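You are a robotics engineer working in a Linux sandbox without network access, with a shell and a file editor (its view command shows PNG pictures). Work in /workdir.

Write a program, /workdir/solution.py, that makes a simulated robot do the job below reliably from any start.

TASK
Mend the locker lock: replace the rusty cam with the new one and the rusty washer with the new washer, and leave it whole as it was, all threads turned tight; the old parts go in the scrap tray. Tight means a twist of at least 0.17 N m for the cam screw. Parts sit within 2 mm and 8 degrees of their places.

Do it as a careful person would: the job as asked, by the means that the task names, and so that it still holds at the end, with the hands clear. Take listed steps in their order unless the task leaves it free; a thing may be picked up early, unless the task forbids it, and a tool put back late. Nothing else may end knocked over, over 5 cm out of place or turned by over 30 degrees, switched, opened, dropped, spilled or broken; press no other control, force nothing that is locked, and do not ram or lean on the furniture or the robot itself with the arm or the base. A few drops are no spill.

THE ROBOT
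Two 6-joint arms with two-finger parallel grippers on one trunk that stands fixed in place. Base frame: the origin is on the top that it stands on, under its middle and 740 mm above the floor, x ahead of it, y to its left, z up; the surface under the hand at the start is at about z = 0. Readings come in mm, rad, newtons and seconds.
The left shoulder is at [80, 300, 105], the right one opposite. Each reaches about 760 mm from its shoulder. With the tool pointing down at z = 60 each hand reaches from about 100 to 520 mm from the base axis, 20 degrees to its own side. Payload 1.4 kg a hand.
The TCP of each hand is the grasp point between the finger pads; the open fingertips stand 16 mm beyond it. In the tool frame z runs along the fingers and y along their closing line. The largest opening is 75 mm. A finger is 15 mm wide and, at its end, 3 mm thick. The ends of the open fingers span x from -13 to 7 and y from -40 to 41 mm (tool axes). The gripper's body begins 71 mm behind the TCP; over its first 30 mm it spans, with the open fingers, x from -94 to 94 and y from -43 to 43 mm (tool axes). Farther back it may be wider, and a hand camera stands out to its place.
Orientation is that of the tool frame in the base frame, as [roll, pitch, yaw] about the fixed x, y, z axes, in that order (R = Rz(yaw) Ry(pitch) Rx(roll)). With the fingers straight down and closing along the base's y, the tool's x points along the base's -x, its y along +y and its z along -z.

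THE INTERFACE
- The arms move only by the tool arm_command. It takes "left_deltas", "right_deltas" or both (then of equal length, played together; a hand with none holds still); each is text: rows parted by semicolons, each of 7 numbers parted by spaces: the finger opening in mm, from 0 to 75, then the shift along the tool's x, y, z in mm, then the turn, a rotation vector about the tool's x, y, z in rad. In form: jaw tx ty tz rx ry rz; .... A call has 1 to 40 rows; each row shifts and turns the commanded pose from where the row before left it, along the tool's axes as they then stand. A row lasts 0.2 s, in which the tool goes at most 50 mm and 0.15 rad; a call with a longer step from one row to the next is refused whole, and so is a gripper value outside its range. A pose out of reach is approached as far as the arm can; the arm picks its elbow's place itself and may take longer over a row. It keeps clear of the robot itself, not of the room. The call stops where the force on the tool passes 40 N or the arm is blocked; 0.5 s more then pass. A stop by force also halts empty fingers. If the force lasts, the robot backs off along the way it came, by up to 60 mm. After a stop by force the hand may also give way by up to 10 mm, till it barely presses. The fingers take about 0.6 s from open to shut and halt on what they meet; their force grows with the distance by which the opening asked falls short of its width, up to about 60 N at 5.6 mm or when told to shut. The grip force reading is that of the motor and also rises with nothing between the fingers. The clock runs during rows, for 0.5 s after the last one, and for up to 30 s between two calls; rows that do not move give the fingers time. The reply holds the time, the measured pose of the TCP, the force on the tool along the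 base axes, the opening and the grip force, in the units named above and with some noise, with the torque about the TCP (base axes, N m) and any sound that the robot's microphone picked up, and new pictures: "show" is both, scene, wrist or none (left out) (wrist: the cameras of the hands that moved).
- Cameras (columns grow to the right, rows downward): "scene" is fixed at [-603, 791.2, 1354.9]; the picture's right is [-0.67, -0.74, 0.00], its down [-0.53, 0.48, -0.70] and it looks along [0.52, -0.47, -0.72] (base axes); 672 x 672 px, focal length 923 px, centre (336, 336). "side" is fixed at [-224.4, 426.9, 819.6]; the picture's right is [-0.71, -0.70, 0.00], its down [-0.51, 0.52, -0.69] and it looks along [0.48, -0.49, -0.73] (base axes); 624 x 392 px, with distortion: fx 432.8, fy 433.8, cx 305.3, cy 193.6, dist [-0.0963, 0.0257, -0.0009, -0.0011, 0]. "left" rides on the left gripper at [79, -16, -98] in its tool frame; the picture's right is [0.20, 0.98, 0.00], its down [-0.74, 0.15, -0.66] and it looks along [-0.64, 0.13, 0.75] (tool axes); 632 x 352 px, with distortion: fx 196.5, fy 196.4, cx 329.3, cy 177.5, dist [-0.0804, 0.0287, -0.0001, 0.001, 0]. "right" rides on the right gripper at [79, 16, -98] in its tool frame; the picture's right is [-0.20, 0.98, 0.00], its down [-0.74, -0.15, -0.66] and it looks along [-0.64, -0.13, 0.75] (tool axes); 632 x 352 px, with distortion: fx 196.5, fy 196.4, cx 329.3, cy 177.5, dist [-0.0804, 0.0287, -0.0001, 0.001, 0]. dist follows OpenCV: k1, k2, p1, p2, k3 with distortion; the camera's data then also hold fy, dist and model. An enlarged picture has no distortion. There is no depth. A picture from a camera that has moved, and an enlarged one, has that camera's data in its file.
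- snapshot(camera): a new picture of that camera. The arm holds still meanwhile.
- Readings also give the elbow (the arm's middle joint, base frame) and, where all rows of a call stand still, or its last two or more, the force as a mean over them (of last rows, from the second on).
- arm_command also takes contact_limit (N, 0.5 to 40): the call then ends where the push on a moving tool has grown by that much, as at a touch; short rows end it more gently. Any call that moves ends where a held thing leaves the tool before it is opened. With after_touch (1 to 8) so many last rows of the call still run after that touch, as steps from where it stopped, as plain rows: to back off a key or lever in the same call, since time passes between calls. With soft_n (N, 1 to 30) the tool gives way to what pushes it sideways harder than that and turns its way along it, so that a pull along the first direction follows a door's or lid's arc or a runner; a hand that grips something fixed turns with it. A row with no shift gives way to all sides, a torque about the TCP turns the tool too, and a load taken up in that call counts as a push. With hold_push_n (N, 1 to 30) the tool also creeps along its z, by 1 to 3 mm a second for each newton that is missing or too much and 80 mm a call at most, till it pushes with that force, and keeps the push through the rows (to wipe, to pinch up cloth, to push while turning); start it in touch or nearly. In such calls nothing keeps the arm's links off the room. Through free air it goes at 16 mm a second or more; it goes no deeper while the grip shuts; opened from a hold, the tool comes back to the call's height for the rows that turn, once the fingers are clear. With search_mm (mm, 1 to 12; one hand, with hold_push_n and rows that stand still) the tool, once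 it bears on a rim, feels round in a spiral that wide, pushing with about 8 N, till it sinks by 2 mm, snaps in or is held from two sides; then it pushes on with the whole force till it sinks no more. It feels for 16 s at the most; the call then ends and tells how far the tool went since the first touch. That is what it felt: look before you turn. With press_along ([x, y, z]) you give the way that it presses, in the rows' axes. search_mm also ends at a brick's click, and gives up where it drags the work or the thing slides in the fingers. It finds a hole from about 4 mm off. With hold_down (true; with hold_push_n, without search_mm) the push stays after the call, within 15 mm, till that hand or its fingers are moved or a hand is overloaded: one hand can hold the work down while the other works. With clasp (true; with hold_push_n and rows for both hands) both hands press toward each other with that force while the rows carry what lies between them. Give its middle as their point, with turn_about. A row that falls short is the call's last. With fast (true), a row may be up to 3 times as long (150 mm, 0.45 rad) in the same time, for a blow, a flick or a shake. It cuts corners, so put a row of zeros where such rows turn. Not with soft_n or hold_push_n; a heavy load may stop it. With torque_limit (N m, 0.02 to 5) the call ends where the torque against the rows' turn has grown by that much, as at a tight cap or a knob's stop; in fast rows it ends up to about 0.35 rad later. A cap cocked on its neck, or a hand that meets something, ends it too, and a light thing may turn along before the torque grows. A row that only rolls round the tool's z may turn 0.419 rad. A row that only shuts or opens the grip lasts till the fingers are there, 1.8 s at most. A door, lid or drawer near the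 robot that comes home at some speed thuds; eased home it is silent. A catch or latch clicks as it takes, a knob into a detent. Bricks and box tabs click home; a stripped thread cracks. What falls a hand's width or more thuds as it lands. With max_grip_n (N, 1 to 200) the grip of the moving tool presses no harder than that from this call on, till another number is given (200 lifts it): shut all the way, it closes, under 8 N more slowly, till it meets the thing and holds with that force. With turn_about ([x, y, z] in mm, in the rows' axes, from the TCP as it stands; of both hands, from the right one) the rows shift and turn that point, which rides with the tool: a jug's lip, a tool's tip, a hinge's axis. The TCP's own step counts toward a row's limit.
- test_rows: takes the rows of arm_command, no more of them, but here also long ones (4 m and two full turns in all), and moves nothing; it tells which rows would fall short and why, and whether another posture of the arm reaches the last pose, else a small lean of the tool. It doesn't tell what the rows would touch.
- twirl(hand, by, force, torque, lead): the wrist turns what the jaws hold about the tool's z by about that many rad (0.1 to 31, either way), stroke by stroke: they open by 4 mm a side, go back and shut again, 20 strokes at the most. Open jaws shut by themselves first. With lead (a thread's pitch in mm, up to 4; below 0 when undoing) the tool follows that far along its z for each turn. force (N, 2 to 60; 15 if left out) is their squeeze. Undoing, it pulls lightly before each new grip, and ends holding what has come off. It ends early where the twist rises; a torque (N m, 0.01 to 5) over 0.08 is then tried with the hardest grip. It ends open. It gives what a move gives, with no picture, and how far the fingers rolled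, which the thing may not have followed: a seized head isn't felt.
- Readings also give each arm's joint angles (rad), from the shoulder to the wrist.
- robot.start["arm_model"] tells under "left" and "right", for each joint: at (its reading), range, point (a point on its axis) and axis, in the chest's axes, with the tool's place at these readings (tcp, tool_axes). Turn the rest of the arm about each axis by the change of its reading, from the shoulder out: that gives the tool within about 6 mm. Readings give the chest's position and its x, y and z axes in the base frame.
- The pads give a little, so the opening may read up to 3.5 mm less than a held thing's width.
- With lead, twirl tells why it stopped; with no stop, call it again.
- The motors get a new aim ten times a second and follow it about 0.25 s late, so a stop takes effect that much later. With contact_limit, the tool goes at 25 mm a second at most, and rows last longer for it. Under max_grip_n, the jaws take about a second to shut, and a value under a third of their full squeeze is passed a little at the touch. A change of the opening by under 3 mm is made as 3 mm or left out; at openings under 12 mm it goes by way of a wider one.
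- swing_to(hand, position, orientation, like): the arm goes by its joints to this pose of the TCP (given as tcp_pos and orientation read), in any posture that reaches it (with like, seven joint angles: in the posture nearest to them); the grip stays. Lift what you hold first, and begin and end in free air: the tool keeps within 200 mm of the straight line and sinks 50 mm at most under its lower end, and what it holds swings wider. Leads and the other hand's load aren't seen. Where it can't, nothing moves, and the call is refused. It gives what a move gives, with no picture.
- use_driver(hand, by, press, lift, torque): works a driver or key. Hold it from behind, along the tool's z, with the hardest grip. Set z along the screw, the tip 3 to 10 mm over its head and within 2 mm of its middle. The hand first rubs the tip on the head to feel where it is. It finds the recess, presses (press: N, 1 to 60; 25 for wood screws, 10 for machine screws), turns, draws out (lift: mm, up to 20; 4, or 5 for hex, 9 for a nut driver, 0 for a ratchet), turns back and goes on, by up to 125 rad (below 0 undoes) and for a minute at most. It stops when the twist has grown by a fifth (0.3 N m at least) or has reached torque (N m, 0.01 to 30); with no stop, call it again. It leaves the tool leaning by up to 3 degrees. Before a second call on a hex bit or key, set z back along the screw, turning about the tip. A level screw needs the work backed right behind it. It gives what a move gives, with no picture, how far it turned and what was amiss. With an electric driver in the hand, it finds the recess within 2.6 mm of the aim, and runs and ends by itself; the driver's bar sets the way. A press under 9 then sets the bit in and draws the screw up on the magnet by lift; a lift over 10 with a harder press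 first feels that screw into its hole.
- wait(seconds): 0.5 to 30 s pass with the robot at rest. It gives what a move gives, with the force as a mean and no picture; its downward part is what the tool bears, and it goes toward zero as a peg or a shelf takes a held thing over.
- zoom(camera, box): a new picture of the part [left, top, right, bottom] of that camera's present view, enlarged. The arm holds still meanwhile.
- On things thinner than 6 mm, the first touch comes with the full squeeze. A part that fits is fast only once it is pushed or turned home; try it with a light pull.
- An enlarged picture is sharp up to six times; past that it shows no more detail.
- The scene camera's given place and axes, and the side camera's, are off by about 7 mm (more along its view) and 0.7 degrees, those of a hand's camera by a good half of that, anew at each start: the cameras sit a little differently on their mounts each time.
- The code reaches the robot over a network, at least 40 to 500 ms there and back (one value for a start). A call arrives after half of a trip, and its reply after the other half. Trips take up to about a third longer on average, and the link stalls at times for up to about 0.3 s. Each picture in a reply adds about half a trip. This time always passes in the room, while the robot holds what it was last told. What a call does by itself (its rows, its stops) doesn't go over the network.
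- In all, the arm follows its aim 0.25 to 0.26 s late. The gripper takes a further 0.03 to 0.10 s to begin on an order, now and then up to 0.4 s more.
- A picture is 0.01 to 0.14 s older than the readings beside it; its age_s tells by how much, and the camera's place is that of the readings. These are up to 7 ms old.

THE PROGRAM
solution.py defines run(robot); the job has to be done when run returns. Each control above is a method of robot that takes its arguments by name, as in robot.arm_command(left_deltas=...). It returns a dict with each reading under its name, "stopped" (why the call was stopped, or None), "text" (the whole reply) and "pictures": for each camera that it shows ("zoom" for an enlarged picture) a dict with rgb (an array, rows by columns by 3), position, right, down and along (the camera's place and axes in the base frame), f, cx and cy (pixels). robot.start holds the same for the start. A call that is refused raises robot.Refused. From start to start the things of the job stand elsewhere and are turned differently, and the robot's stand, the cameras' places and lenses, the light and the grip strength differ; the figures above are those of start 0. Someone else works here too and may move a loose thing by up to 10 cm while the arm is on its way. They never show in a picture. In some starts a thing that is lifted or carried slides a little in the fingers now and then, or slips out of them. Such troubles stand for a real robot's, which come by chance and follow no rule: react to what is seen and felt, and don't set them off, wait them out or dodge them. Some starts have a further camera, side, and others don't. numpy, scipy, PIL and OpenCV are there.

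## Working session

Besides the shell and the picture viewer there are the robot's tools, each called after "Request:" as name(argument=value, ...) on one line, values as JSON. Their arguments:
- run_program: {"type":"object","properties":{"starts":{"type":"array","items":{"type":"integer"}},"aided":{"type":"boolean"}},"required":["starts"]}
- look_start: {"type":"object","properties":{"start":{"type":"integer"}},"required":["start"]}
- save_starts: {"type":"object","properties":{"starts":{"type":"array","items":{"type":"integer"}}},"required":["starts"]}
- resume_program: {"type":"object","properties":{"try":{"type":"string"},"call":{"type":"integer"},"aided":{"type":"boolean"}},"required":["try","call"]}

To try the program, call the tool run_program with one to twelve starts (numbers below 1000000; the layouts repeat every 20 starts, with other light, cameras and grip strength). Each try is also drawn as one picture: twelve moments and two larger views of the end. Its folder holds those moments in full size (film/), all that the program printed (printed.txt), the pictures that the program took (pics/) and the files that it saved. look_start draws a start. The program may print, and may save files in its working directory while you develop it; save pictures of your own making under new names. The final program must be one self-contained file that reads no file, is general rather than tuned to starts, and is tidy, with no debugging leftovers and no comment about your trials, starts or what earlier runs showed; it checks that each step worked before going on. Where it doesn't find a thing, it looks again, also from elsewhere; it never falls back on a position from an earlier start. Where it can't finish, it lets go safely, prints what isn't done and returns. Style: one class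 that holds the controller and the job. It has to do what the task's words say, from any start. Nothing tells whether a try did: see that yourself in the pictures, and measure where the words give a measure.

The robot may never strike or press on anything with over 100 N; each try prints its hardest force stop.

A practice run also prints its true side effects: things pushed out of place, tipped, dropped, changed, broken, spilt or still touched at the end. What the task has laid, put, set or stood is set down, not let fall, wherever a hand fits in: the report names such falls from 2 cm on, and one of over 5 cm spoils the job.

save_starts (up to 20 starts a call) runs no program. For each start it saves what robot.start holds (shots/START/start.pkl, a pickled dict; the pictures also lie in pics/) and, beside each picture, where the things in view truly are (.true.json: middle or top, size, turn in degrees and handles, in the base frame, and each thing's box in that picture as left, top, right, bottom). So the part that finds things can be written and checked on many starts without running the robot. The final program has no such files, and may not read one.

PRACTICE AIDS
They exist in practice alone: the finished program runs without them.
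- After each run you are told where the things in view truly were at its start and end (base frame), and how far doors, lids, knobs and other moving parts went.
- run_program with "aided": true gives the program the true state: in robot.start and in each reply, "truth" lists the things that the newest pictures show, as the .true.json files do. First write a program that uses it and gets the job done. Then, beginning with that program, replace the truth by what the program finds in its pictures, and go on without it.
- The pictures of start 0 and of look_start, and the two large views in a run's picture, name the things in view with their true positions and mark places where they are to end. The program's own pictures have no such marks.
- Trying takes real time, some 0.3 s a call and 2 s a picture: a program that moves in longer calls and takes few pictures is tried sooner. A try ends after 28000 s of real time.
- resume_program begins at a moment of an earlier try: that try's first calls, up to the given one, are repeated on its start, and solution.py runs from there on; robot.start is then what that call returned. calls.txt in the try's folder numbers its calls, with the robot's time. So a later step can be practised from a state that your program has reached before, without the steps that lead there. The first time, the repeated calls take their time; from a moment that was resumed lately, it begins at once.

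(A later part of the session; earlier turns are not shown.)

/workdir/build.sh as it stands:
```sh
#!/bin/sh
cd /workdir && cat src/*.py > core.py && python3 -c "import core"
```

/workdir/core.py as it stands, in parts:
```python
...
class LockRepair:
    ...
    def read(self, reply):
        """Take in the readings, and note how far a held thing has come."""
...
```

```bash
cd /workdir; ./build.sh; awk 'length>112' core.py | head; wc -l core.py; cp core.py solution.py; python3 -c "import ast;ast.parse(open('solution.py').read())"; python3 -m pyflakes solution.py 2>&1 | head; sed -n 1,260p solution.py
```

```text
1769 core.py
python3.13: No module named pyflakes
"""Mend the locker lock: swap its cam and washer for new ones and tighten the screw again.

Lengths are in mm, poses are 4 x 4 matrices in the base frame. A part's own frame lies in the middle
of its hole on the top face, with z up and x along the cam's tongue. The arms' readings are only
locally true, so each thing is measured with the camera of the hand that is about to touch it.
"""
from contextlib import suppress
from functools import partial
from itertools import product
from types import SimpleNamespace as Record

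import cv2
import numpy as np
from scipy.optimize import least_squares
from scipy.spatial.transform import Rotation

# ------------------------------------------------------------------------------------- geometry


def rotation(vector):
    return cv2.Rodrigues(np.asarray(vector, float).reshape(3, 1))[0]


def rotvec(matrix):
    return Rotation.from_matrix(matrix[:3, :3]).as_rotvec()


def frame(turn=np.eye(3), place=(0, 0, 0)):
    pose = np.eye(4)
    pose[:3, :3], pose[:3, 3] = turn, place
    return pose


def inverse(pose):
    return frame(pose[:3, :3].T, -pose[:3, :3].T @ pose[:3, 3])


def shift(x=0, y=0, z=0):
    return frame(place=(x, y, z))


def spin(x=0, y=0, z=0):
    """A turn by a rotation vector in degrees."""
    return frame(rotation(np.radians([x, y, z])))


def apply(pose, points):
    return np.asarray(points, float) @ pose[:3, :3].T + pose[:3, 3]


def blend(start, end, share):
    step = inverse(start) @ end
    return start @ frame(rotation(rotvec(step) * share), step[:3, 3] * share)


def yaw_of(pose):
    return np.degrees(np.arctan2(pose[1, 0], pose[0, 0]))


def tilt_of(pose):
    return np.degrees(np.arccos(min(1, abs(pose[2, 2]))))


def level(pose):
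    return shift(*pose[:3, 3]) @ spin(z=yaw_of(pose))


def wrap(degrees, period=360):
    return (degrees + period / 2) % period - period / 2


def reaching(heading, lean=0):
    """The tool pose that has the fingertips' lowest edge at the origin.

    The hand faces along the heading, with its camera behind it, and points that way by the lean.
    """
    contact = 1.4 + np.clip(lean / 6, -4, 4)
    corner = 7 if lean > 0 else -4.2
    rise = (corner - contact) * np.sin(np.radians(lean))
    return shift(z=rise) @ spin(z=heading) @ spin(y=180 - lean) @ shift(-contact, 0, -16)


# --------------------------------------------------------------------------------------- shapes


def arc(radius, first=0, last=360, centre=(0, 0)):
    angles = np.radians(np.linspace(first, last, max(4, int(abs(last - first) / 7.5)) + 1))
    return np.c_[np.cos(angles), np.sin(angles)] * radius + centre


def rectangle(length, width, centre=(0, 0)):
    return np.array([[-1, -1], [1, -1], [1, 1], [-1, 1], [-1, -1]]) * (length / 2, width / 2) + centre


def prism(outline, *heights):
    return np.vstack([np.c_[outline, np.full(len(outline), z)] for z in heights])


def edges(corners, step=.8, underside=False):
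    """Samples along a line of points: place, direction, and whether only a facing wall shows it."""
    rows, corners = [], np.asarray(corners, float)
    for a, b in zip(corners[:-1], corners[1:]):
        length = np.linalg.norm(b - a)
        count = max(1, round(length / step))
        if length > 1e-6:
            rows += [[*(a + (b - a) * (k + .5) / count), *(b - a) / length, underside]
                     for k in range(count)]
    return np.array(rows)


def plate(outlines, top, bottom, step=.8):
    return np.vstack([edges(prism(outline, z), step, z == bottom)
                      for z in (top, bottom) for outline in outlines])


def washer_outline():
    quarter = np.vstack([[[14.5, -1.5], [14.5, 1.5]], arc(15.96, 5.4, 84.6)])
    return np.vstack([quarter @ spin(z=90 * k)[:2, :2].T for k in range(4)] + [quarter[:1]])


def cam_outline():
    return np.vstack([arc(12, 80, 280), arc(3, -80, 0, (30, -4)), arc(3, 0, 80, (30, 4)),
                      arc(12, 80, 280)[:1]])


def screw_edges(eye):
    """The loose screw's rims and flanks that show from an eye in its frame."""
    across = np.array([-eye[1], eye[0]]) / (np.hypot(*eye[:2]) + 1e-9)
    flanks = [edges([(*across * radius, low), (*across * radius, high)], .5)
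              for size, low, high in ((2.95, -9.1, 0), (5.5, 1, 3.8)) for radius in (size, -size)]
    rows = np.vstack([LOOSE_SCREW.edges, *flanks])
    rays = rows[:, None, :3] + np.linspace(.3, 18, 60)[:, None] * eye / np.linalg.norm(eye)
    inside = np.hypot(rays[..., 0], rays[..., 1]) < np.interp(rays[..., 2], *SCREW_PROFILE, 0, 0) - .1
    return rows[~inside.any(1)]


def fingertips(opening):
    """The fingers' edges that a hand's camera sees, in the tool's axes, from the fingers' end."""
    rows = []
    for side in (1, -1):
        inner = opening / 2 + .1
        for a, b, step in (((4.5, 0, 16), (-3, 0, 16), .7), ((-5.6, 0, 14.5), (-18.5, 0, 0), 1.5),
                           ((6.7, 1.2, 15.3), (6.7, 2.1, 15.3), .15), ((7, 3.18, 13), (7.1, 5.73, -2), 1)):
            rows.append(edges((np.array([a, b]) + (0, inner, -16)) * (1, side, 1), step))
    return Record(edges=np.vstack(rows), size=35)


def finger_solids(opening):
    """Convex pieces of the two fingers, in the tool frame."""
    sections = [(16, -4.5, 3), (-10, -28, 7.5), (-58, -70, 28)]
    return [np.array([(x, side * (opening / 2 + y), z) for z, front, thick in pair
                      for x in (front, 7.2) for y in (0, thick)])
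            for side in (1, -1) for pair in (sections[:2], sections[1:])]


def hand_points(opening):
    """Points on the fingers, the gripper's body and the camera's line of sight, in the tool frame."""
    fingers = [(solid[:4] + (solid[4:8] - solid[:4]) * share) * (1, side, 1)
               for solid in finger_solids(opening)[:2] for side in (1, -1)
               for share in np.linspace(0, 1, 9)]
    fingers += [(ring + ring[::-1]) / 2 for ring in fingers]
    body = list(product(np.linspace(-94, 100, 9), np.linspace(-46, 46, 5), (-71, -120)))
    sight = [np.linspace((20, side, 0), (54, side, -50), 6) for side in (-12, 0, 12)]
    return np.vstack([*fingers, body, *sight])


def gaps(points, obstacle):
    """How far points lie beside an obstacle, and how far above it."""
    into, half, radius = obstacle
    local = apply(into, points)
    outside = np.abs(local[:, :2]) - half
    beside = np.linalg.norm(np.maximum(outside, 0), axis=1) + np.minimum(outside.max(1), 0) - radius
    return beside, local[:, 2]


def room(track, obstacles):
    """For each point of a track, how far it is from the obstacles that stand beside its first point."""
    distances = [beside for beside, above in (gaps(track, obstacle) for obstacle in obstacles)
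                 if above[0] < (-10 if beside[0] < 0 else 12)]
    return np.minimum(np.min(distances, 0), 45)


HOLE = rectangle(9.6, 9.6)[::-1]
WASHER_OUTLINE, CAM_OUTLINE = washer_outline(), cam_outline()
PITCH = 1.
SCREW_PROFILE = (-10, -9.1, 0, 0, 1, 1, 3.8, 5), (2.25, 2.95, 2.95, 7.5, 7.5, 5.5, 5.5, 4.5)  # z, radius
LEANING = [(0, 0), *arc(15)[:-1:8], *arc(28)[:-1:4]]
TOPPLED = [(0, 0), *arc(22)[:-1:6], *arc(45)[:-1:3], *arc(62)[:-1:2], *arc(125)[:-1:6], (180, 0)]
BLOCK_AT, RAILS_AT = (0, -33), [(x, 25.5) for x in (-51.5, -29.5, 15.5, 49)]

# A shape has edges, points on its face that show its colour, a size, a period of symmetry and the
# tilts at which it may rest. A grip is a heading, an offset along x, the width between the fingers,
# and a cost. The fingertips reach below a plate's top face by its depth.
WASHER = Record(edges=plate([WASHER_OUTLINE, HOLE], 0, -3), outline=WASHER_OUTLINE, size=32,
                period=90, face=arc(10)[::4], depth=2.9, tilts=LEANING,
                grips=[(heading, 0, 32, .5 if heading % 90 else 0) for heading in range(0, 360, 15)])
CAM = Record(edges=plate([CAM_OUTLINE, HOLE], 0, -3), outline=CAM_OUTLINE, size=40, period=360,
             face=np.vstack([arc(9.5)[::6], rectangle(12, 7, (21, 0))]), depth=3, tilts=LEANING,
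             grips=[(0, 0, 24, 0), (180, 0, 24, 0), (90, 10.5, 45, 4), (270, 10.5, 45, 4)])
STACK = Record(edges=np.vstack([plate([CAM_OUTLINE], 0, -3), plate([WASHER_OUTLINE], -3, -6)]),
               solids=[prism(CAM_OUTLINE, 0, -3)], size=42, period=360,
               face=np.vstack([arc(11)[::6], rectangle(12, 7, (21, 0))]))
SCREW = Record(edges=np.vstack([plate([arc(7.5)], 1, 0), edges(prism(arc(4.5), 5)),
                                *[edges(prism(arc(5.5), z), underside=True) for z in (1, 3.8)]]),
               solids=[prism(arc(5.5), 1, 4.4)], size=20,
               head=np.vstack([prism(arc(7.5), 0, 1), prism(arc(5.2), 5)]))
SCREW.hull = np.vstack([SCREW.head, prism(arc(2.5), -10)])
BORE = Record(edges=edges(prism(arc(2.5), -.2), .3), size=8)
SPINDLE = Record(edges=np.vstack([BORE.edges, edges(prism(rectangle(9, 9), -.2))]), size=12)
BARE_LOCK = Record(edges=np.vstack([SPINDLE.edges, edges(prism(arc(9), -6)),
                                    edges(prism(arc(9.5), -24), underside=True),
                                    edges(prism(arc(12.9, 30, 390)[::8], -24))]),
                   solids=[prism(rectangle(9, 9), -.2, -5.9), prism(arc(9.3), -6.5, -23.9)], size=22)
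LOCK_WITH_WASHER = Record(edges=np.vstack([SPINDLE.edges, plate([WASHER_OUTLINE], -3, -6)]), size=32)
OPEN_LOCK = Record(edges=np.vstack([SPINDLE.edges, STACK.edges]), solids=STACK.solids, size=42)
HELD_SCREW = Record(edges=np.vstack([SCREW.edges, edges(prism(arc(2.25), -10), .3, underside=True)]),
                    solids=SCREW.solids + [prism(arc(7.5), 0, 1)], size=20)
LOOSE_SCREW = Record(edges=np.vstack([edges(prism(arc(radius)[::1 + (radius < 3)], z))
                                      for z, radius in zip(*SCREW_PROFILE)]),
                     size=20, period=1, face=arc(3)[:-1:8], tilts=TOPPLED)
BLOCK = Record(edges=np.vstack([plate([rectangle(28, 22)], 0, -12), edges(prism(arc(3.5), 0), .3)]), size=28)
TRAY = Record(edges=plate([rectangle(130, 110)], 0, -30, 4), size=150, period=180,
              face=np.vstack([rectangle(100, 80), rectangle(50, 40)]), hull=prism(rectangle(130, 110), 0, -30))
BOARD = Record(edges=np.vstack([plate([rectangle(140, 100)], 0, -8, 4),
                                edges(prism(rectangle(28, 22, BLOCK_AT), 12), 3),
                                edges(prism(arc(3.5, centre=BLOCK_AT)[::3], 12), 2),
                                *[edges(prism(rectangle(5, 26, at), 8), 4) for at in RAILS_AT[:2]]]),
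               size=100, period=360, face=np.vstack([rectangle(120, 80), rectangle(60, 30)]))
DOOR_RIM = np.vstack([edges(prism(rectangle(250, 200, (-101, -22)), -20), 3),
                      edges(prism(rectangle(247, 197, (-101, -22))[::-1], -28), 3, underside=True)])

# Obstacles: the middle of the top, length, width and corner radius, in the frame of a thing.
MAST = [((0, 0, 55), 0, 0, 50), ((0, 0, 105), 0, 0, 33), ((0, 0, 900), 0, 0, 25)]
DOOR = [((-101, -22, -26), 250, 200, 0), ((0, 0, -6), 0, 0, 9),
        *[((x, -22, -18), 3, 200, 0) for x in (-224.5, 22.5)],
        *[((-101, y, -18), 250, 3, 0) for y in (-120.5, 76.5)],
        *[((-128, y, -12), 170, 26, 0) for y in (-127, 85)]]
FITTINGS = [((0, 0, 0), 140, 100, 0), ((*BLOCK_AT, 18), 28, 22, 0),
            *[((*at, 8), 5, 26, 0) for at in RAILS_AT]]
CAM_BOX = [((10.5, 0, 0), 45, 24, 0)]
TRAY_WALLS = [*[((x, 0, 0), 3, 110, 0) for x in (-63.5, 63.5)],
              *[((0, y, 0), 130, 3, 0) for y in (-53.5, 53.5)]]

# How the old parts look while they lie on the spindle.
MOUNTED = {"rusty cam": Record(**vars(CAM) | vars(OPEN_LOCK) | {"depth": 3.3}),
           "rusty washer": Record(**vars(WASHER) | {"edges": LOCK_WITH_WASHER.edges + 3 * np.eye(7)[2],
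                                                   "depth": 4.5})}

# A colour is a tint and its spread.
BRASS, STEEL, RUST = (.18, .78, .18, .27), (0, .07, .13, .17), (.43, .33, .16, .18)
WOOD, RED = (.17, .33, .15, .18), (1, .1, .35, .25)

# The things to be found: shape, colour, and the heights at which the top face may lie.
THINGS = {
    "lock": (STACK, RUST, (60,)), "tray": (TRAY, RED, (30,)), "board": (BOARD, WOOD, (8,)),
    "new washer": (WASHER, BRASS, (6, 40)), "new cam": (CAM, STEEL, (4, 19, 40)),
    "rusty washer": (WASHER, RUST, (6, 40)), "rusty cam": (CAM, RUST, (6, 40)),
    "screw": (LOOSE_SCREW, STEEL, (14, 39, 63)),
}
```

Request:
run_program(starts=[180,181,182,183,184,185,186,187,188,189,190,191])

```text
start 180: the program ran to its end; ended at 1070 s after 497 calls; force stops 0; side effects: none; picture: runs/074_start180/film.png
truly, at the start (base frame, mm): new washer middle [183.0, 151.0, 2.0], turned -78.0 degrees; new cam middle [188.0, 63.0, 18.0], turned -114.0 degrees; cam screw middle [300.0, -90.0, 57.0], turned -90.0 degrees; rusty cam middle [300.0, -79.0, 58.0], turned -90.0 degrees; rusty washer middle [300.0, -90.0, 55.0], turned -90.0 degrees; scrap tray top [270.0, 260.0, 4.0], turned -98.0 degrees; red scrap tray middle [270.0, 260.0, 15.0], turned -98.0 degrees; leaflet middle [602.0, -145.0, 133.0], turned -87.0 degrees; cross screwdriver middle [338.0, 6.0, 15.0], turned -78.0 degrees; spares board middle [197.0, 21.0, 10.0], turned -114.0 degrees
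truly, at the end (base frame, mm): new washer middle [300.0, -90.0, 55.0], turned -94.0 degrees; new cam middle [301.0, -80.0, 58.0], turned -92.0 degrees; cam screw middle [300.0, -90.0, 57.0], turned 68.0 degrees; rusty cam middle [266.0, 282.0, 6.0], turned -6.0 degrees; rusty washer middle [266.0, 242.0, 6.0], turned -15.0 degrees; scrap tray top [271.0, 260.0, 4.0], turned -98.0 degrees; red scrap tray middle [271.0, 260.0, 15.0], turned -98.0 degrees; leaflet middle [602.0, -145.0, 133.0], turned -87.0 degrees; cross screwdriver middle [338.0, 6.0, 15.0], turned -78.0 degrees; spares board middle [197.0, 21.0, 10.0], turned -114.0 degrees
Done: the lock is mended and the old parts are in the tray.

start 181: the program ran to its end; ended at 1179 s after 682 calls; force stops 0; side effects: none; picture: runs/074_start181/film.png
truly, at the start (base frame, mm): new washer middle [225.0, -40.0, 2.0], turned 34.0 degrees; new cam middle [197.0, 133.0, 18.0], turned -108.0 degrees; cam screw middle [300.0, -90.0, 57.0], turned -90.0 degrees; rusty cam middle [300.0, -79.0, 58.0], turned -90.0 degrees; rusty washer middle [300.0, -90.0, 55.0], turned -90.0 degrees; scrap tray top [379.0, 275.0, 4.0], turned -86.0 degrees; red scrap tray middle [379.0, 275.0, 15.0], turned -86.0 degrees; cross screwdriver middle [390.0, 47.0, 15.0], turned -97.0 degrees; spares board middle [210.0, 92.0, 10.0], turned -108.0 degrees; leaflet middle [609.0, -64.0, 133.0], turned -84.0 degrees
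truly, at the end (base frame, mm): new washer middle [300.0, -90.0, 55.0], turned 90.0 degrees; new cam middle [300.0, -80.0, 58.0], turned -90.0 degrees; cam screw middle [300.0, -90.0, 57.0], turned -169.0 degrees; rusty cam middle [377.0, 297.0, 6.0], turned 5.0 degrees; rusty washer middle [385.0, 255.0, 6.0], turned -18.0 degrees; scrap tray top [379.0, 275.0, 4.0], turned -86.0 degrees; red scrap tray middle [379.0, 275.0, 15.0], turned -86.0 degrees; cross screwdriver middle [390.0, 47.0, 15.0], turned -97.0 degrees; spares board middle [210.0, 93.0, 10.0], turned -108.0 degrees; leaflet middle [609.0, -64.0, 133.0], turned -84.0 degrees
Done: the lock is mended and the old parts are in the tray.

start 182: the program ran to its end; ended at 1189 s after 556 calls; force stops 0; side effects: none; picture: runs/074_start182/film.png
truly, at the start (base frame, mm): new washer middle [187.0, 15.0, 2.0], turned 136.0 degrees; new cam middle [258.0, -76.0, 18.0], turned -104.0 degrees; cam screw middle [300.0, -190.0, 57.0], turned -90.0 degrees; rusty cam middle [300.0, -179.0, 58.0], turned -90.0 degrees; rusty washer middle [300.0, -190.0, 55.0], turned -90.0 degrees; scrap tray top [248.0, 168.0, 4.0], turned -59.0 degrees; leaflet middle [579.0, -312.0, 133.0], turned -76.0 degrees; red scrap tray middle [248.0, 168.0, 15.0], turned -59.0 degrees; cross screwdriver middle [385.0, -96.0, 15.0], turned -86.0 degrees; spares board middle [274.0, -116.0, 10.0], turned -104.0 degrees
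truly, at the end (base frame, mm): new washer middle [300.0, -190.0, 55.0], turned 86.0 degrees; new cam middle [301.0, -180.0, 58.0], turned -96.0 degrees; cam screw middle [300.0, -190.0, 57.0], turned 85.0 degrees; rusty cam middle [243.0, 143.0, 6.0], turned -111.0 degrees; rusty washer middle [232.0, 180.0, 6.0], turned -19.0 degrees; scrap tray top [244.0, 170.0, 4.0], turned -60.0 degrees; leaflet middle [579.0, -312.0, 133.0], turned -76.0 degrees; red scrap tray middle [244.0, 170.0, 15.0], turned -60.0 degrees; spares board middle [274.0, -116.0, 10.0], turned -104.0 degrees; cross screwdriver middle [385.0, -96.0, 15.0], turned -86.0 degrees
Done: the lock is mended and the old parts are in the tray.

start 183: the program ran to its end; ended at 684 s after 367 calls; force stops 0; side effects: none; picture: runs/074_start183/film.png
truly, at the start (base frame, mm): new washer middle [187.0, 101.0, 2.0], turned -68.0 degrees; new cam middle [268.0, 174.0, 18.0], turned -98.0 degrees; cam screw middle [300.0, -40.0, 57.0], turned -90.0 degrees; rusty cam middle [300.0, -29.0, 58.0], turned -90.0 degrees; rusty washer middle [300.0, -40.0, 55.0], turned -90.0 degrees; scrap tray top [301.0, 326.0, 4.0], turned -69.0 degrees; red scrap tray middle [301.0, 326.0, 15.0], turned -69.0 degrees; leaflet middle [574.0, -256.0, 133.0], turned -97.0 degrees; spares board middle [288.0, 137.0, 10.0], turned -98.0 degrees; cross screwdriver middle [383.0, 75.0, 15.0], turned -89.0 degrees
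truly, at the end (base frame, mm): new washer middle [300.0, -40.0, 56.0], turned 176.0 degrees; new cam middle [300.0, -29.0, 59.0], turned -91.0 degrees; cam screw middle [393.0, -115.0, 37.0], turned 47.0 degrees; rusty cam middle [288.0, 354.0, 6.0], turned -79.0 degrees; rusty washer middle [307.0, 316.0, 6.0], turned 4.0 degrees; scrap tray top [299.0, 331.0, 4.0], turned -69.0 degrees; red scrap tray middle [299.0, 331.0, 15.0], turned -69.0 degrees; leaflet middle [574.0, -256.0, 133.0], turned -97.0 degrees; spares board middle [288.0, 137.0, 10.0], turned -98.0 degrees; cross screwdriver middle [383.0, 75.0, 15.0], turned -89.0 degrees
Stopped, as 'NoneType' object has no attribute 'pose'. Not done: put the screw back and tighten it; check the lock.

start 184: the program ran to its end; ended at 946 s after 505 calls; force stops 0; side effects: none; picture: runs/074_start184/film.png
truly, at the start (base frame, mm): new washer middle [191.0, -63.0, 2.0], turned -55.0 degrees; new cam middle [267.0, -26.0, 18.0], turned -88.0 degrees; cam screw middle [300.0, -190.0, 57.0], turned -90.0 degrees; rusty cam middle [300.0, -179.0, 58.0], turned -90.0 degrees; rusty washer middle [300.0, -190.0, 55.0], turned -90.0 degrees; scrap tray top [188.0, 152.0, 4.0], turned -64.0 degrees; leaflet middle [614.0, -304.0, 133.0], turned -94.0 degrees; cross screwdriver middle [429.0, -93.0, 15.0], turned -90.0 degrees; red scrap tray middle [188.0, 152.0, 15.0], turned -64.0 degrees; spares board middle [293.0, -60.0, 10.0], turned -88.0 degrees
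truly, at the end (base frame, mm): new washer middle [300.0, -190.0, 55.0], turned -90.0 degrees; new cam middle [300.0, -179.0, 58.0], turned -92.0 degrees; cam screw middle [300.0, -190.0, 57.0], turned 57.0 degrees; rusty cam middle [178.0, 145.0, 6.0], turned -16.0 degrees; rusty washer middle [191.0, 125.0, 8.0], turned -17.0 degrees; scrap tray top [183.0, 153.0, 4.0], turned -64.0 degrees; leaflet middle [614.0, -304.0, 133.0], turned -94.0 degrees; red scrap tray middle [183.0, 153.0, 15.0], turned -64.0 degrees; cross screwdriver middle [429.0, -93.0, 15.0], turned -90.0 degrees; spares board middle [294.0, -60.0, 10.0], turned -88.0 degrees
Done: the lock is mended and the old parts are in the tray.

start 185: the program ran to its end; ended at 1022 s after 510 calls; force stops 0; side effects: none; picture: runs/074_start185/film.png
truly, at the start (base frame, mm): new washer middle [218.0, 0.0, 10.0], turned 21.0 degrees; new cam middle [175.0, -29.0, 18.0], turned -62.0 degrees; cam screw middle [300.0, -190.0, 57.0], turned -90.0 degrees; rusty cam middle [300.0, -179.0, 58.0], turned -90.0 degrees; rusty washer middle [300.0, -190.0, 55.0], turned -90.0 degrees; scrap tray top [235.0, 135.0, 4.0], turned -110.0 degrees; leaflet middle [578.0, -308.0, 133.0], turned -103.0 degrees; red scrap tray middle [235.0, 135.0, 15.0], turned -110.0 degrees; cross screwdriver middle [371.0, -60.0, 15.0], turned -81.0 degrees; spares board middle [213.0, -48.0, 10.0], turned -62.0 degrees
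truly, at the end (base frame, mm): new washer middle [300.0, -190.0, 55.0], turned -92.0 degrees; new cam middle [300.0, -179.0, 58.0], turned -90.0 degrees; cam screw middle [300.0, -190.0, 57.0], turned 76.0 degrees; rusty cam middle [217.0, 116.0, 6.0], turned -22.0 degrees; rusty washer middle [226.0, 160.0, 6.0], turned -20.0 degrees; scrap tray top [230.0, 136.0, 4.0], turned -110.0 degrees; leaflet middle [578.0, -308.0, 133.0], turned -103.0 degrees; red scrap tray middle [230.0, 136.0, 15.0], turned -110.0 degrees; cross screwdriver middle [371.0, -60.0, 15.0], turned -81.0 degrees; spares board middle [209.0, -52.0, 10.0], turned -61.0 degrees
Done: the lock is mended and the old parts are in the tray.

start 186: the program ran to its end; ended at 879 s after 511 calls; force stops 0; side effects: none; picture: runs/074_start186/film.png
truly, at the start (base frame, mm): new washer middle [198.0, -160.0, 8.0], turned -116.0 degrees; new cam middle [133.0, -71.0, 18.0], turned -60.0 degrees; cam screw middle [300.0, -190.0, 57.0], turned -90.0 degrees; rusty cam middle [300.0, -179.0, 58.0], turned -90.0 degrees; rusty washer middle [300.0, -190.0, 55.0], turned -90.0 degrees; scrap tray top [216.0, 159.0, 4.0], turned -103.0 degrees; leaflet middle [567.0, -186.0, 133.0], turned -89.0 degrees; red scrap tray middle [216.0, 159.0, 15.0], turned -103.0 degrees; cross screwdriver middle [320.0, -43.0, 15.0], turned -69.0 degrees; spares board middle [172.0, -89.0, 10.0], turned -60.0 degrees
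truly, at the end (base frame, mm): new washer middle [300.0, -190.0, 55.0], turned 179.0 degrees; new cam middle [300.0, -180.0, 58.0], turned -91.0 degrees; cam screw middle [300.0, -190.0, 57.0], turned 74.0 degrees; rusty cam middle [212.0, 157.0, 6.0], turned -111.0 degrees; rusty washer middle [211.0, 135.0, 8.0], turned -21.0 degrees; scrap tray top [216.0, 159.0, 4.0], turned -103.0 degrees; leaflet middle [567.0, -186.0, 133.0], turned -89.0 degrees; red scrap tray middle [216.0, 159.0, 15.0], turned -103.0 degrees; spares board middle [170.0, -90.0, 10.0], turned -65.0 degrees; cross screwdriver middle [320.0, -43.0, 15.0], turned -69.0 degrees
Done: the lock is mended and the old parts are in the tray.

start 187: the program ran to its end; ended at 913 s after 534 calls; force stops 0; side effects: none; picture: runs/074_start187/film.png
truly, at the start (base frame, mm): new washer middle [89.0, -18.0, 6.0], turned 128.0 degrees; new cam middle [141.0, 71.0, 18.0], turned -99.0 degrees; cam screw middle [300.0, -90.0, 57.0], turned -90.0 degrees; rusty cam middle [300.0, -79.0, 58.0], turned -90.0 degrees; rusty washer middle [300.0, -90.0, 55.0], turned -90.0 degrees; scrap tray top [304.0, 294.0, 4.0], turned -64.0 degrees; red scrap tray middle [304.0, 294.0, 15.0], turned -64.0 degrees; leaflet middle [575.0, -173.0, 133.0], turned -84.0 degrees; cross screwdriver middle [349.0, 16.0, 15.0], turned -98.0 degrees; spares board middle [160.0, 33.0, 10.0], turned -99.0 degrees
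truly, at the end (base frame, mm): new washer middle [300.0, -90.0, 55.0], turned 179.0 degrees; new cam middle [300.0, -80.0, 58.0], turned -88.0 degrees; cam screw middle [300.0, -90.0, 57.0], turned 66.0 degrees; rusty cam middle [294.0, 319.0, 6.0], turned -1.0 degrees; rusty washer middle [315.0, 280.0, 6.0], turned 83.0 degrees; scrap tray top [304.0, 294.0, 4.0], turned -64.0 degrees; red scrap tray middle [304.0, 294.0, 15.0], turned -64.0 degrees; leaflet middle [575.0, -173.0, 133.0], turned -84.0 degrees; cross screwdriver middle [349.0, 16.0, 15.0], turned -98.0 degrees; spares board middle [160.0, 33.0, 10.0], turned -99.0 degrees
Done: the lock is mended and the old parts are in the tray.

start 188: the program ran to its end; ended at 3055 s after 1469 calls; force stops 0; side effects: none; picture: runs/074_start188/film.png
truly, at the start (base frame, mm): new washer middle [238.0, -83.0, 2.0], turned -9.0 degrees; new cam middle [122.0, 30.0, 18.0], turned -108.0 degrees; cam screw middle [250.0, -140.0, 57.0], turned -90.0 degrees; rusty cam middle [250.0, -129.0, 58.0], turned -90.0 degrees; rusty washer middle [250.0, -140.0, 55.0], turned -90.0 degrees; scrap tray top [359.0, 221.0, 4.0], turned -103.0 degrees; red scrap tray middle [359.0, 221.0, 15.0], turned -103.0 degrees; leaflet middle [532.0, -248.0, 133.0], turned -94.0 degrees; cross screwdriver middle [339.0, 24.0, 15.0], turned -69.0 degrees; spares board middle [135.0, -10.0, 10.0], turned -108.0 degrees
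truly, at the end (base frame, mm): new washer middle [316.0, -133.0, 2.0], turned -8.0 degrees; new cam middle [122.0, 30.0, 18.0], turned -108.0 degrees; cam screw middle [167.0, -19.0, 18.0], turned 7.0 degrees; rusty cam middle [361.0, 245.0, 6.0], turned -11.0 degrees; rusty washer middle [355.0, 203.0, 6.0], turned -31.0 degrees; scrap tray top [359.0, 221.0, 4.0], turned -103.0 degrees; red scrap tray middle [359.0, 221.0, 15.0], turned -103.0 degrees; leaflet middle [532.0, -248.0, 133.0], turned -94.0 degrees; cross screwdriver middle [339.0, 24.0, 15.0], turned -69.0 degrees
Stopped, as not found: new washer. Not done: fit the new washer; fit the new cam; put the screw back and tighten it; check the lock.

start 189: the program ran to its end; ended at 1864 s after 882 calls; force stops 0; side effects: none; picture: runs/074_start189/film.png
truly, at the start (base frame, mm): new washer middle [193.0, -1.0, 2.0], turned -106.0 degrees; new cam middle [227.0, 140.0, 18.0], turned -88.0 degrees; cam screw middle [300.0, -90.0, 57.0], turned -90.0 degrees; rusty cam middle [300.0, -79.0, 58.0], turned -90.0 degrees; rusty washer middle [300.0, -90.0, 55.0], turned -90.0 degrees; scrap tray top [313.0, 278.0, 4.0], turned -55.0 degrees; red scrap tray middle [313.0, 278.0, 15.0], turned -55.0 degrees; spares board middle [253.0, 107.0, 10.0], turned -88.0 degrees; cross screwdriver middle [369.0, 20.0, 15.0], turned -101.0 degrees; leaflet middle [583.0, -67.0, 133.0], turned -85.0 degrees
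truly, at the end (base frame, mm): new washer middle [300.0, -90.0, 55.0], turned -94.0 degrees; new cam middle [301.0, -80.0, 58.0], turned -96.0 degrees; cam screw middle [300.0, -90.0, 57.0], turned -143.0 degrees; rusty cam middle [295.0, 294.0, 6.0], turned 1.0 degrees; rusty washer middle [324.0, 262.0, 6.0], turned -68.0 degrees; scrap tray top [313.0, 278.0, 4.0], turned -55.0 degrees; red scrap tray middle [313.0, 278.0, 15.0], turned -55.0 degrees; spares board middle [253.0, 105.0, 10.0], turned -89.0 degrees; cross screwdriver middle [369.0, 20.0, 15.0], turned -101.0 degrees; leaflet middle [583.0, -67.0, 133.0], turned -85.0 degrees
Done: the lock is mended and the old parts are in the tray.

start 190: the program ran to its end; ended at 814 s after 425 calls; force stops 0; side effects: none; picture: runs/074_start190/film.png
truly, at the start (base frame, mm): new washer middle [173.0, 76.0, 2.0], turned 71.0 degrees; new cam middle [247.0, 115.0, 18.0], turned -75.0 degrees; cam screw middle [300.0, -40.0, 57.0], turned -90.0 degrees; rusty cam middle [300.0, -29.0, 58.0], turned -90.0 degrees; rusty washer middle [300.0, -40.0, 55.0], turned -90.0 degrees; scrap tray top [313.0, 335.0, 4.0], turned -60.0 degrees; red scrap tray middle [313.0, 335.0, 15.0], turned -60.0 degrees; leaflet middle [573.0, -116.0, 133.0], turned -85.0 degrees; cross screwdriver middle [420.0, 56.0, 15.0], turned -90.0 degrees; spares board middle [280.0, 88.0, 10.0], turned -75.0 degrees
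truly, at the end (base frame, mm): new washer middle [300.0, -40.0, 55.0], turned 90.0 degrees; new cam middle [300.0, -29.0, 58.0], turned -92.0 degrees; cam screw middle [300.0, -40.0, 57.0], turned 76.0 degrees; rusty cam middle [300.0, 353.0, 6.0], turned 15.0 degrees; rusty washer middle [327.0, 318.0, 6.0], turned 4.0 degrees; scrap tray top [313.0, 335.0, 4.0], turned -60.0 degrees; red scrap tray middle [313.0, 335.0, 15.0], turned -60.0 degrees; spares board middle [280.0, 88.0, 10.0], turned -75.0 degrees; leaflet middle [573.0, -116.0, 133.0], turned -85.0 degrees; cross screwdriver middle [420.0, 56.0, 15.0], turned -90.0 degrees
Done: the lock is mended and the old parts are in the tray.

start 191: the program ran to its end; ended at 829 s after 462 calls; force stops 0; side effects: none; picture: runs/074_start191/film.png
truly, at the start (base frame, mm): new washer middle [183.0, 39.0, 10.0], turned 95.0 degrees; new cam middle [132.0, 19.0, 18.0], turned -72.0 degrees; cam screw middle [300.0, -90.0, 57.0], turned -90.0 degrees; rusty cam middle [300.0, -79.0, 58.0], turned -90.0 degrees; scrap tray top [361.0, 274.0, 4.0], turned -126.0 degrees; red scrap tray middle [361.0, 274.0, 15.0], turned -126.0 degrees; leaflet middle [595.0, -110.0, 133.0], turned -95.0 degrees; cross screwdriver middle [318.0, 43.0, 15.0], turned -90.0 degrees; spares board middle [167.0, -6.0, 10.0], turned -72.0 degrees
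truly, at the end (base frame, mm): new washer middle [300.0, -90.0, 55.0], turned 88.0 degrees; new cam middle [301.0, -79.0, 58.0], turned -93.0 degrees; cam screw middle [300.0, -90.0, 57.0], turned 42.0 degrees; rusty cam middle [374.0, 291.0, 6.0], turned 0.0 degrees; rusty washer middle [352.0, 260.0, 6.0], turned -6.0 degrees; scrap tray top [361.0, 274.0, 4.0], turned -126.0 degrees; red scrap tray middle [361.0, 274.0, 15.0], turned -126.0 degrees; cross screwdriver middle [318.0, 43.0, 15.0], turned -90.0 degrees; leaflet middle [595.0, -110.0, 133.0], turned -95.0 degrees
Done: the lock is mended and the old parts are in the tray.
```

```bash
cd /workdir; cat runs/074_start183/printed.txt; cat runs/074_start188/printed.txt; ls runs/074_start183 | head; ls runs/074_start183/pics | wc -l; tail -60 runs/074_start183/calls.txt | cut -c1-220; cat tools/res.sh; cat mk.py
```

```text
Stopped, as 'NoneType' object has no attribute 'pose'. Not done: put the screw back and tighten it; check the lock.
Stopped, as not found: new washer. Not done: fit the new washer; fit the new cam; put the screw back and tighten it; check the lock.
calls.txt
film
film.png
pics
printed.txt
solution.py
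168
308 587.8 s zoom
309 589.8 s arm_command
310 590.9 s arm_command
311 592.2 s arm_command
312 593.3 s arm_command
313 593.5 s zoom
314 595.3 s arm_command
315 596.4 s arm_command
316 598.1 s arm_command
317 603.5 s arm_command
318 608.6 s arm_command
319 608.8 s zoom
320 609.5 s zoom
321 614.6 s arm_command
322 614.8 s zoom
323 616.5 s arm_command
324 617.8 s arm_command
325 617.9 s zoom
326 619.6 s arm_command
327 620.9 s arm_command
328 622.2 s arm_command
329 623.5 s arm_command
330 624.7 s arm_command
331 626.0 s arm_command
332 627.3 s arm_command
333 628.6 s arm_command
334 629.7 s arm_command
335 629.8 s zoom
336 631.5 s arm_command
337 632.8 s arm_command
338 634.1 s arm_command
339 635.4 s arm_command
340 636.9 s arm_command
341 638.5 s arm_command
342 643.0 s arm_command
343 647.5 s arm_command
344 647.7 s zoom
345 653.4 s arm_command
346 654.7 s arm_command
347 656.0 s arm_command
348 657.3 s arm_command
349 658.6 s arm_command
350 658.7 s zoom
351 660.5 s arm_command
352 660.7 s zoom
353 662.6 s arm_command
354 662.8 s zoom
355 665.1 s arm_command
356 666.1 s arm_command
357 667.4 s arm_command
358 668.6 s arm_command
359 668.8 s zoom
360 670.6 s arm_command
361 671.7 s arm_command
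362 673.4 s arm_command
363 678.8 s arm_command
364 679.8 s arm_command
365 681.1 s arm_command
366 682.2 s arm_command
367 683.5 s arm_command
#!/bin/bash
# res.sh TRY MARK 'expr' : build a resume script
python3 /workdir/mk.py "def run(robot): go(robot, lambda J: (setattr(J,'failed',[]), [setattr(h,'breakaway',BREAKAWAY.copy()) for h in J.hands], $3), '/workdir/runs/$1/$2.pkl')"
grep -a "MARK $2" /workdir/runs/$1/log.txt
"""mk.py [body] : solution.py = snapshot of core.py + dev logging"""
import sys,subprocess
subprocess.run('./build.sh',check=True)
dev=open('/workdir/tools/dev.py').read()
dev=dev.replace("; sys.path.insert(0,'/workdir')\nimport core\nfrom core import *\n","\nclass _G:\n    def __getattr__(s,k): return globals()[k]\n    def __setattr__(s,k,v): globals()[k]=v\ncore=_G()\n").replace('vars(core)','dict(globals())')
body=sys.argv[1] if len(sys.argv)>1 else "def run(robot): go(robot,lambda J:J.run())"
open('/workdir/solution.py','w').write(open('/workdir/core.py').read()+'\n\n'+dev+'\n'+body+'\n')
```

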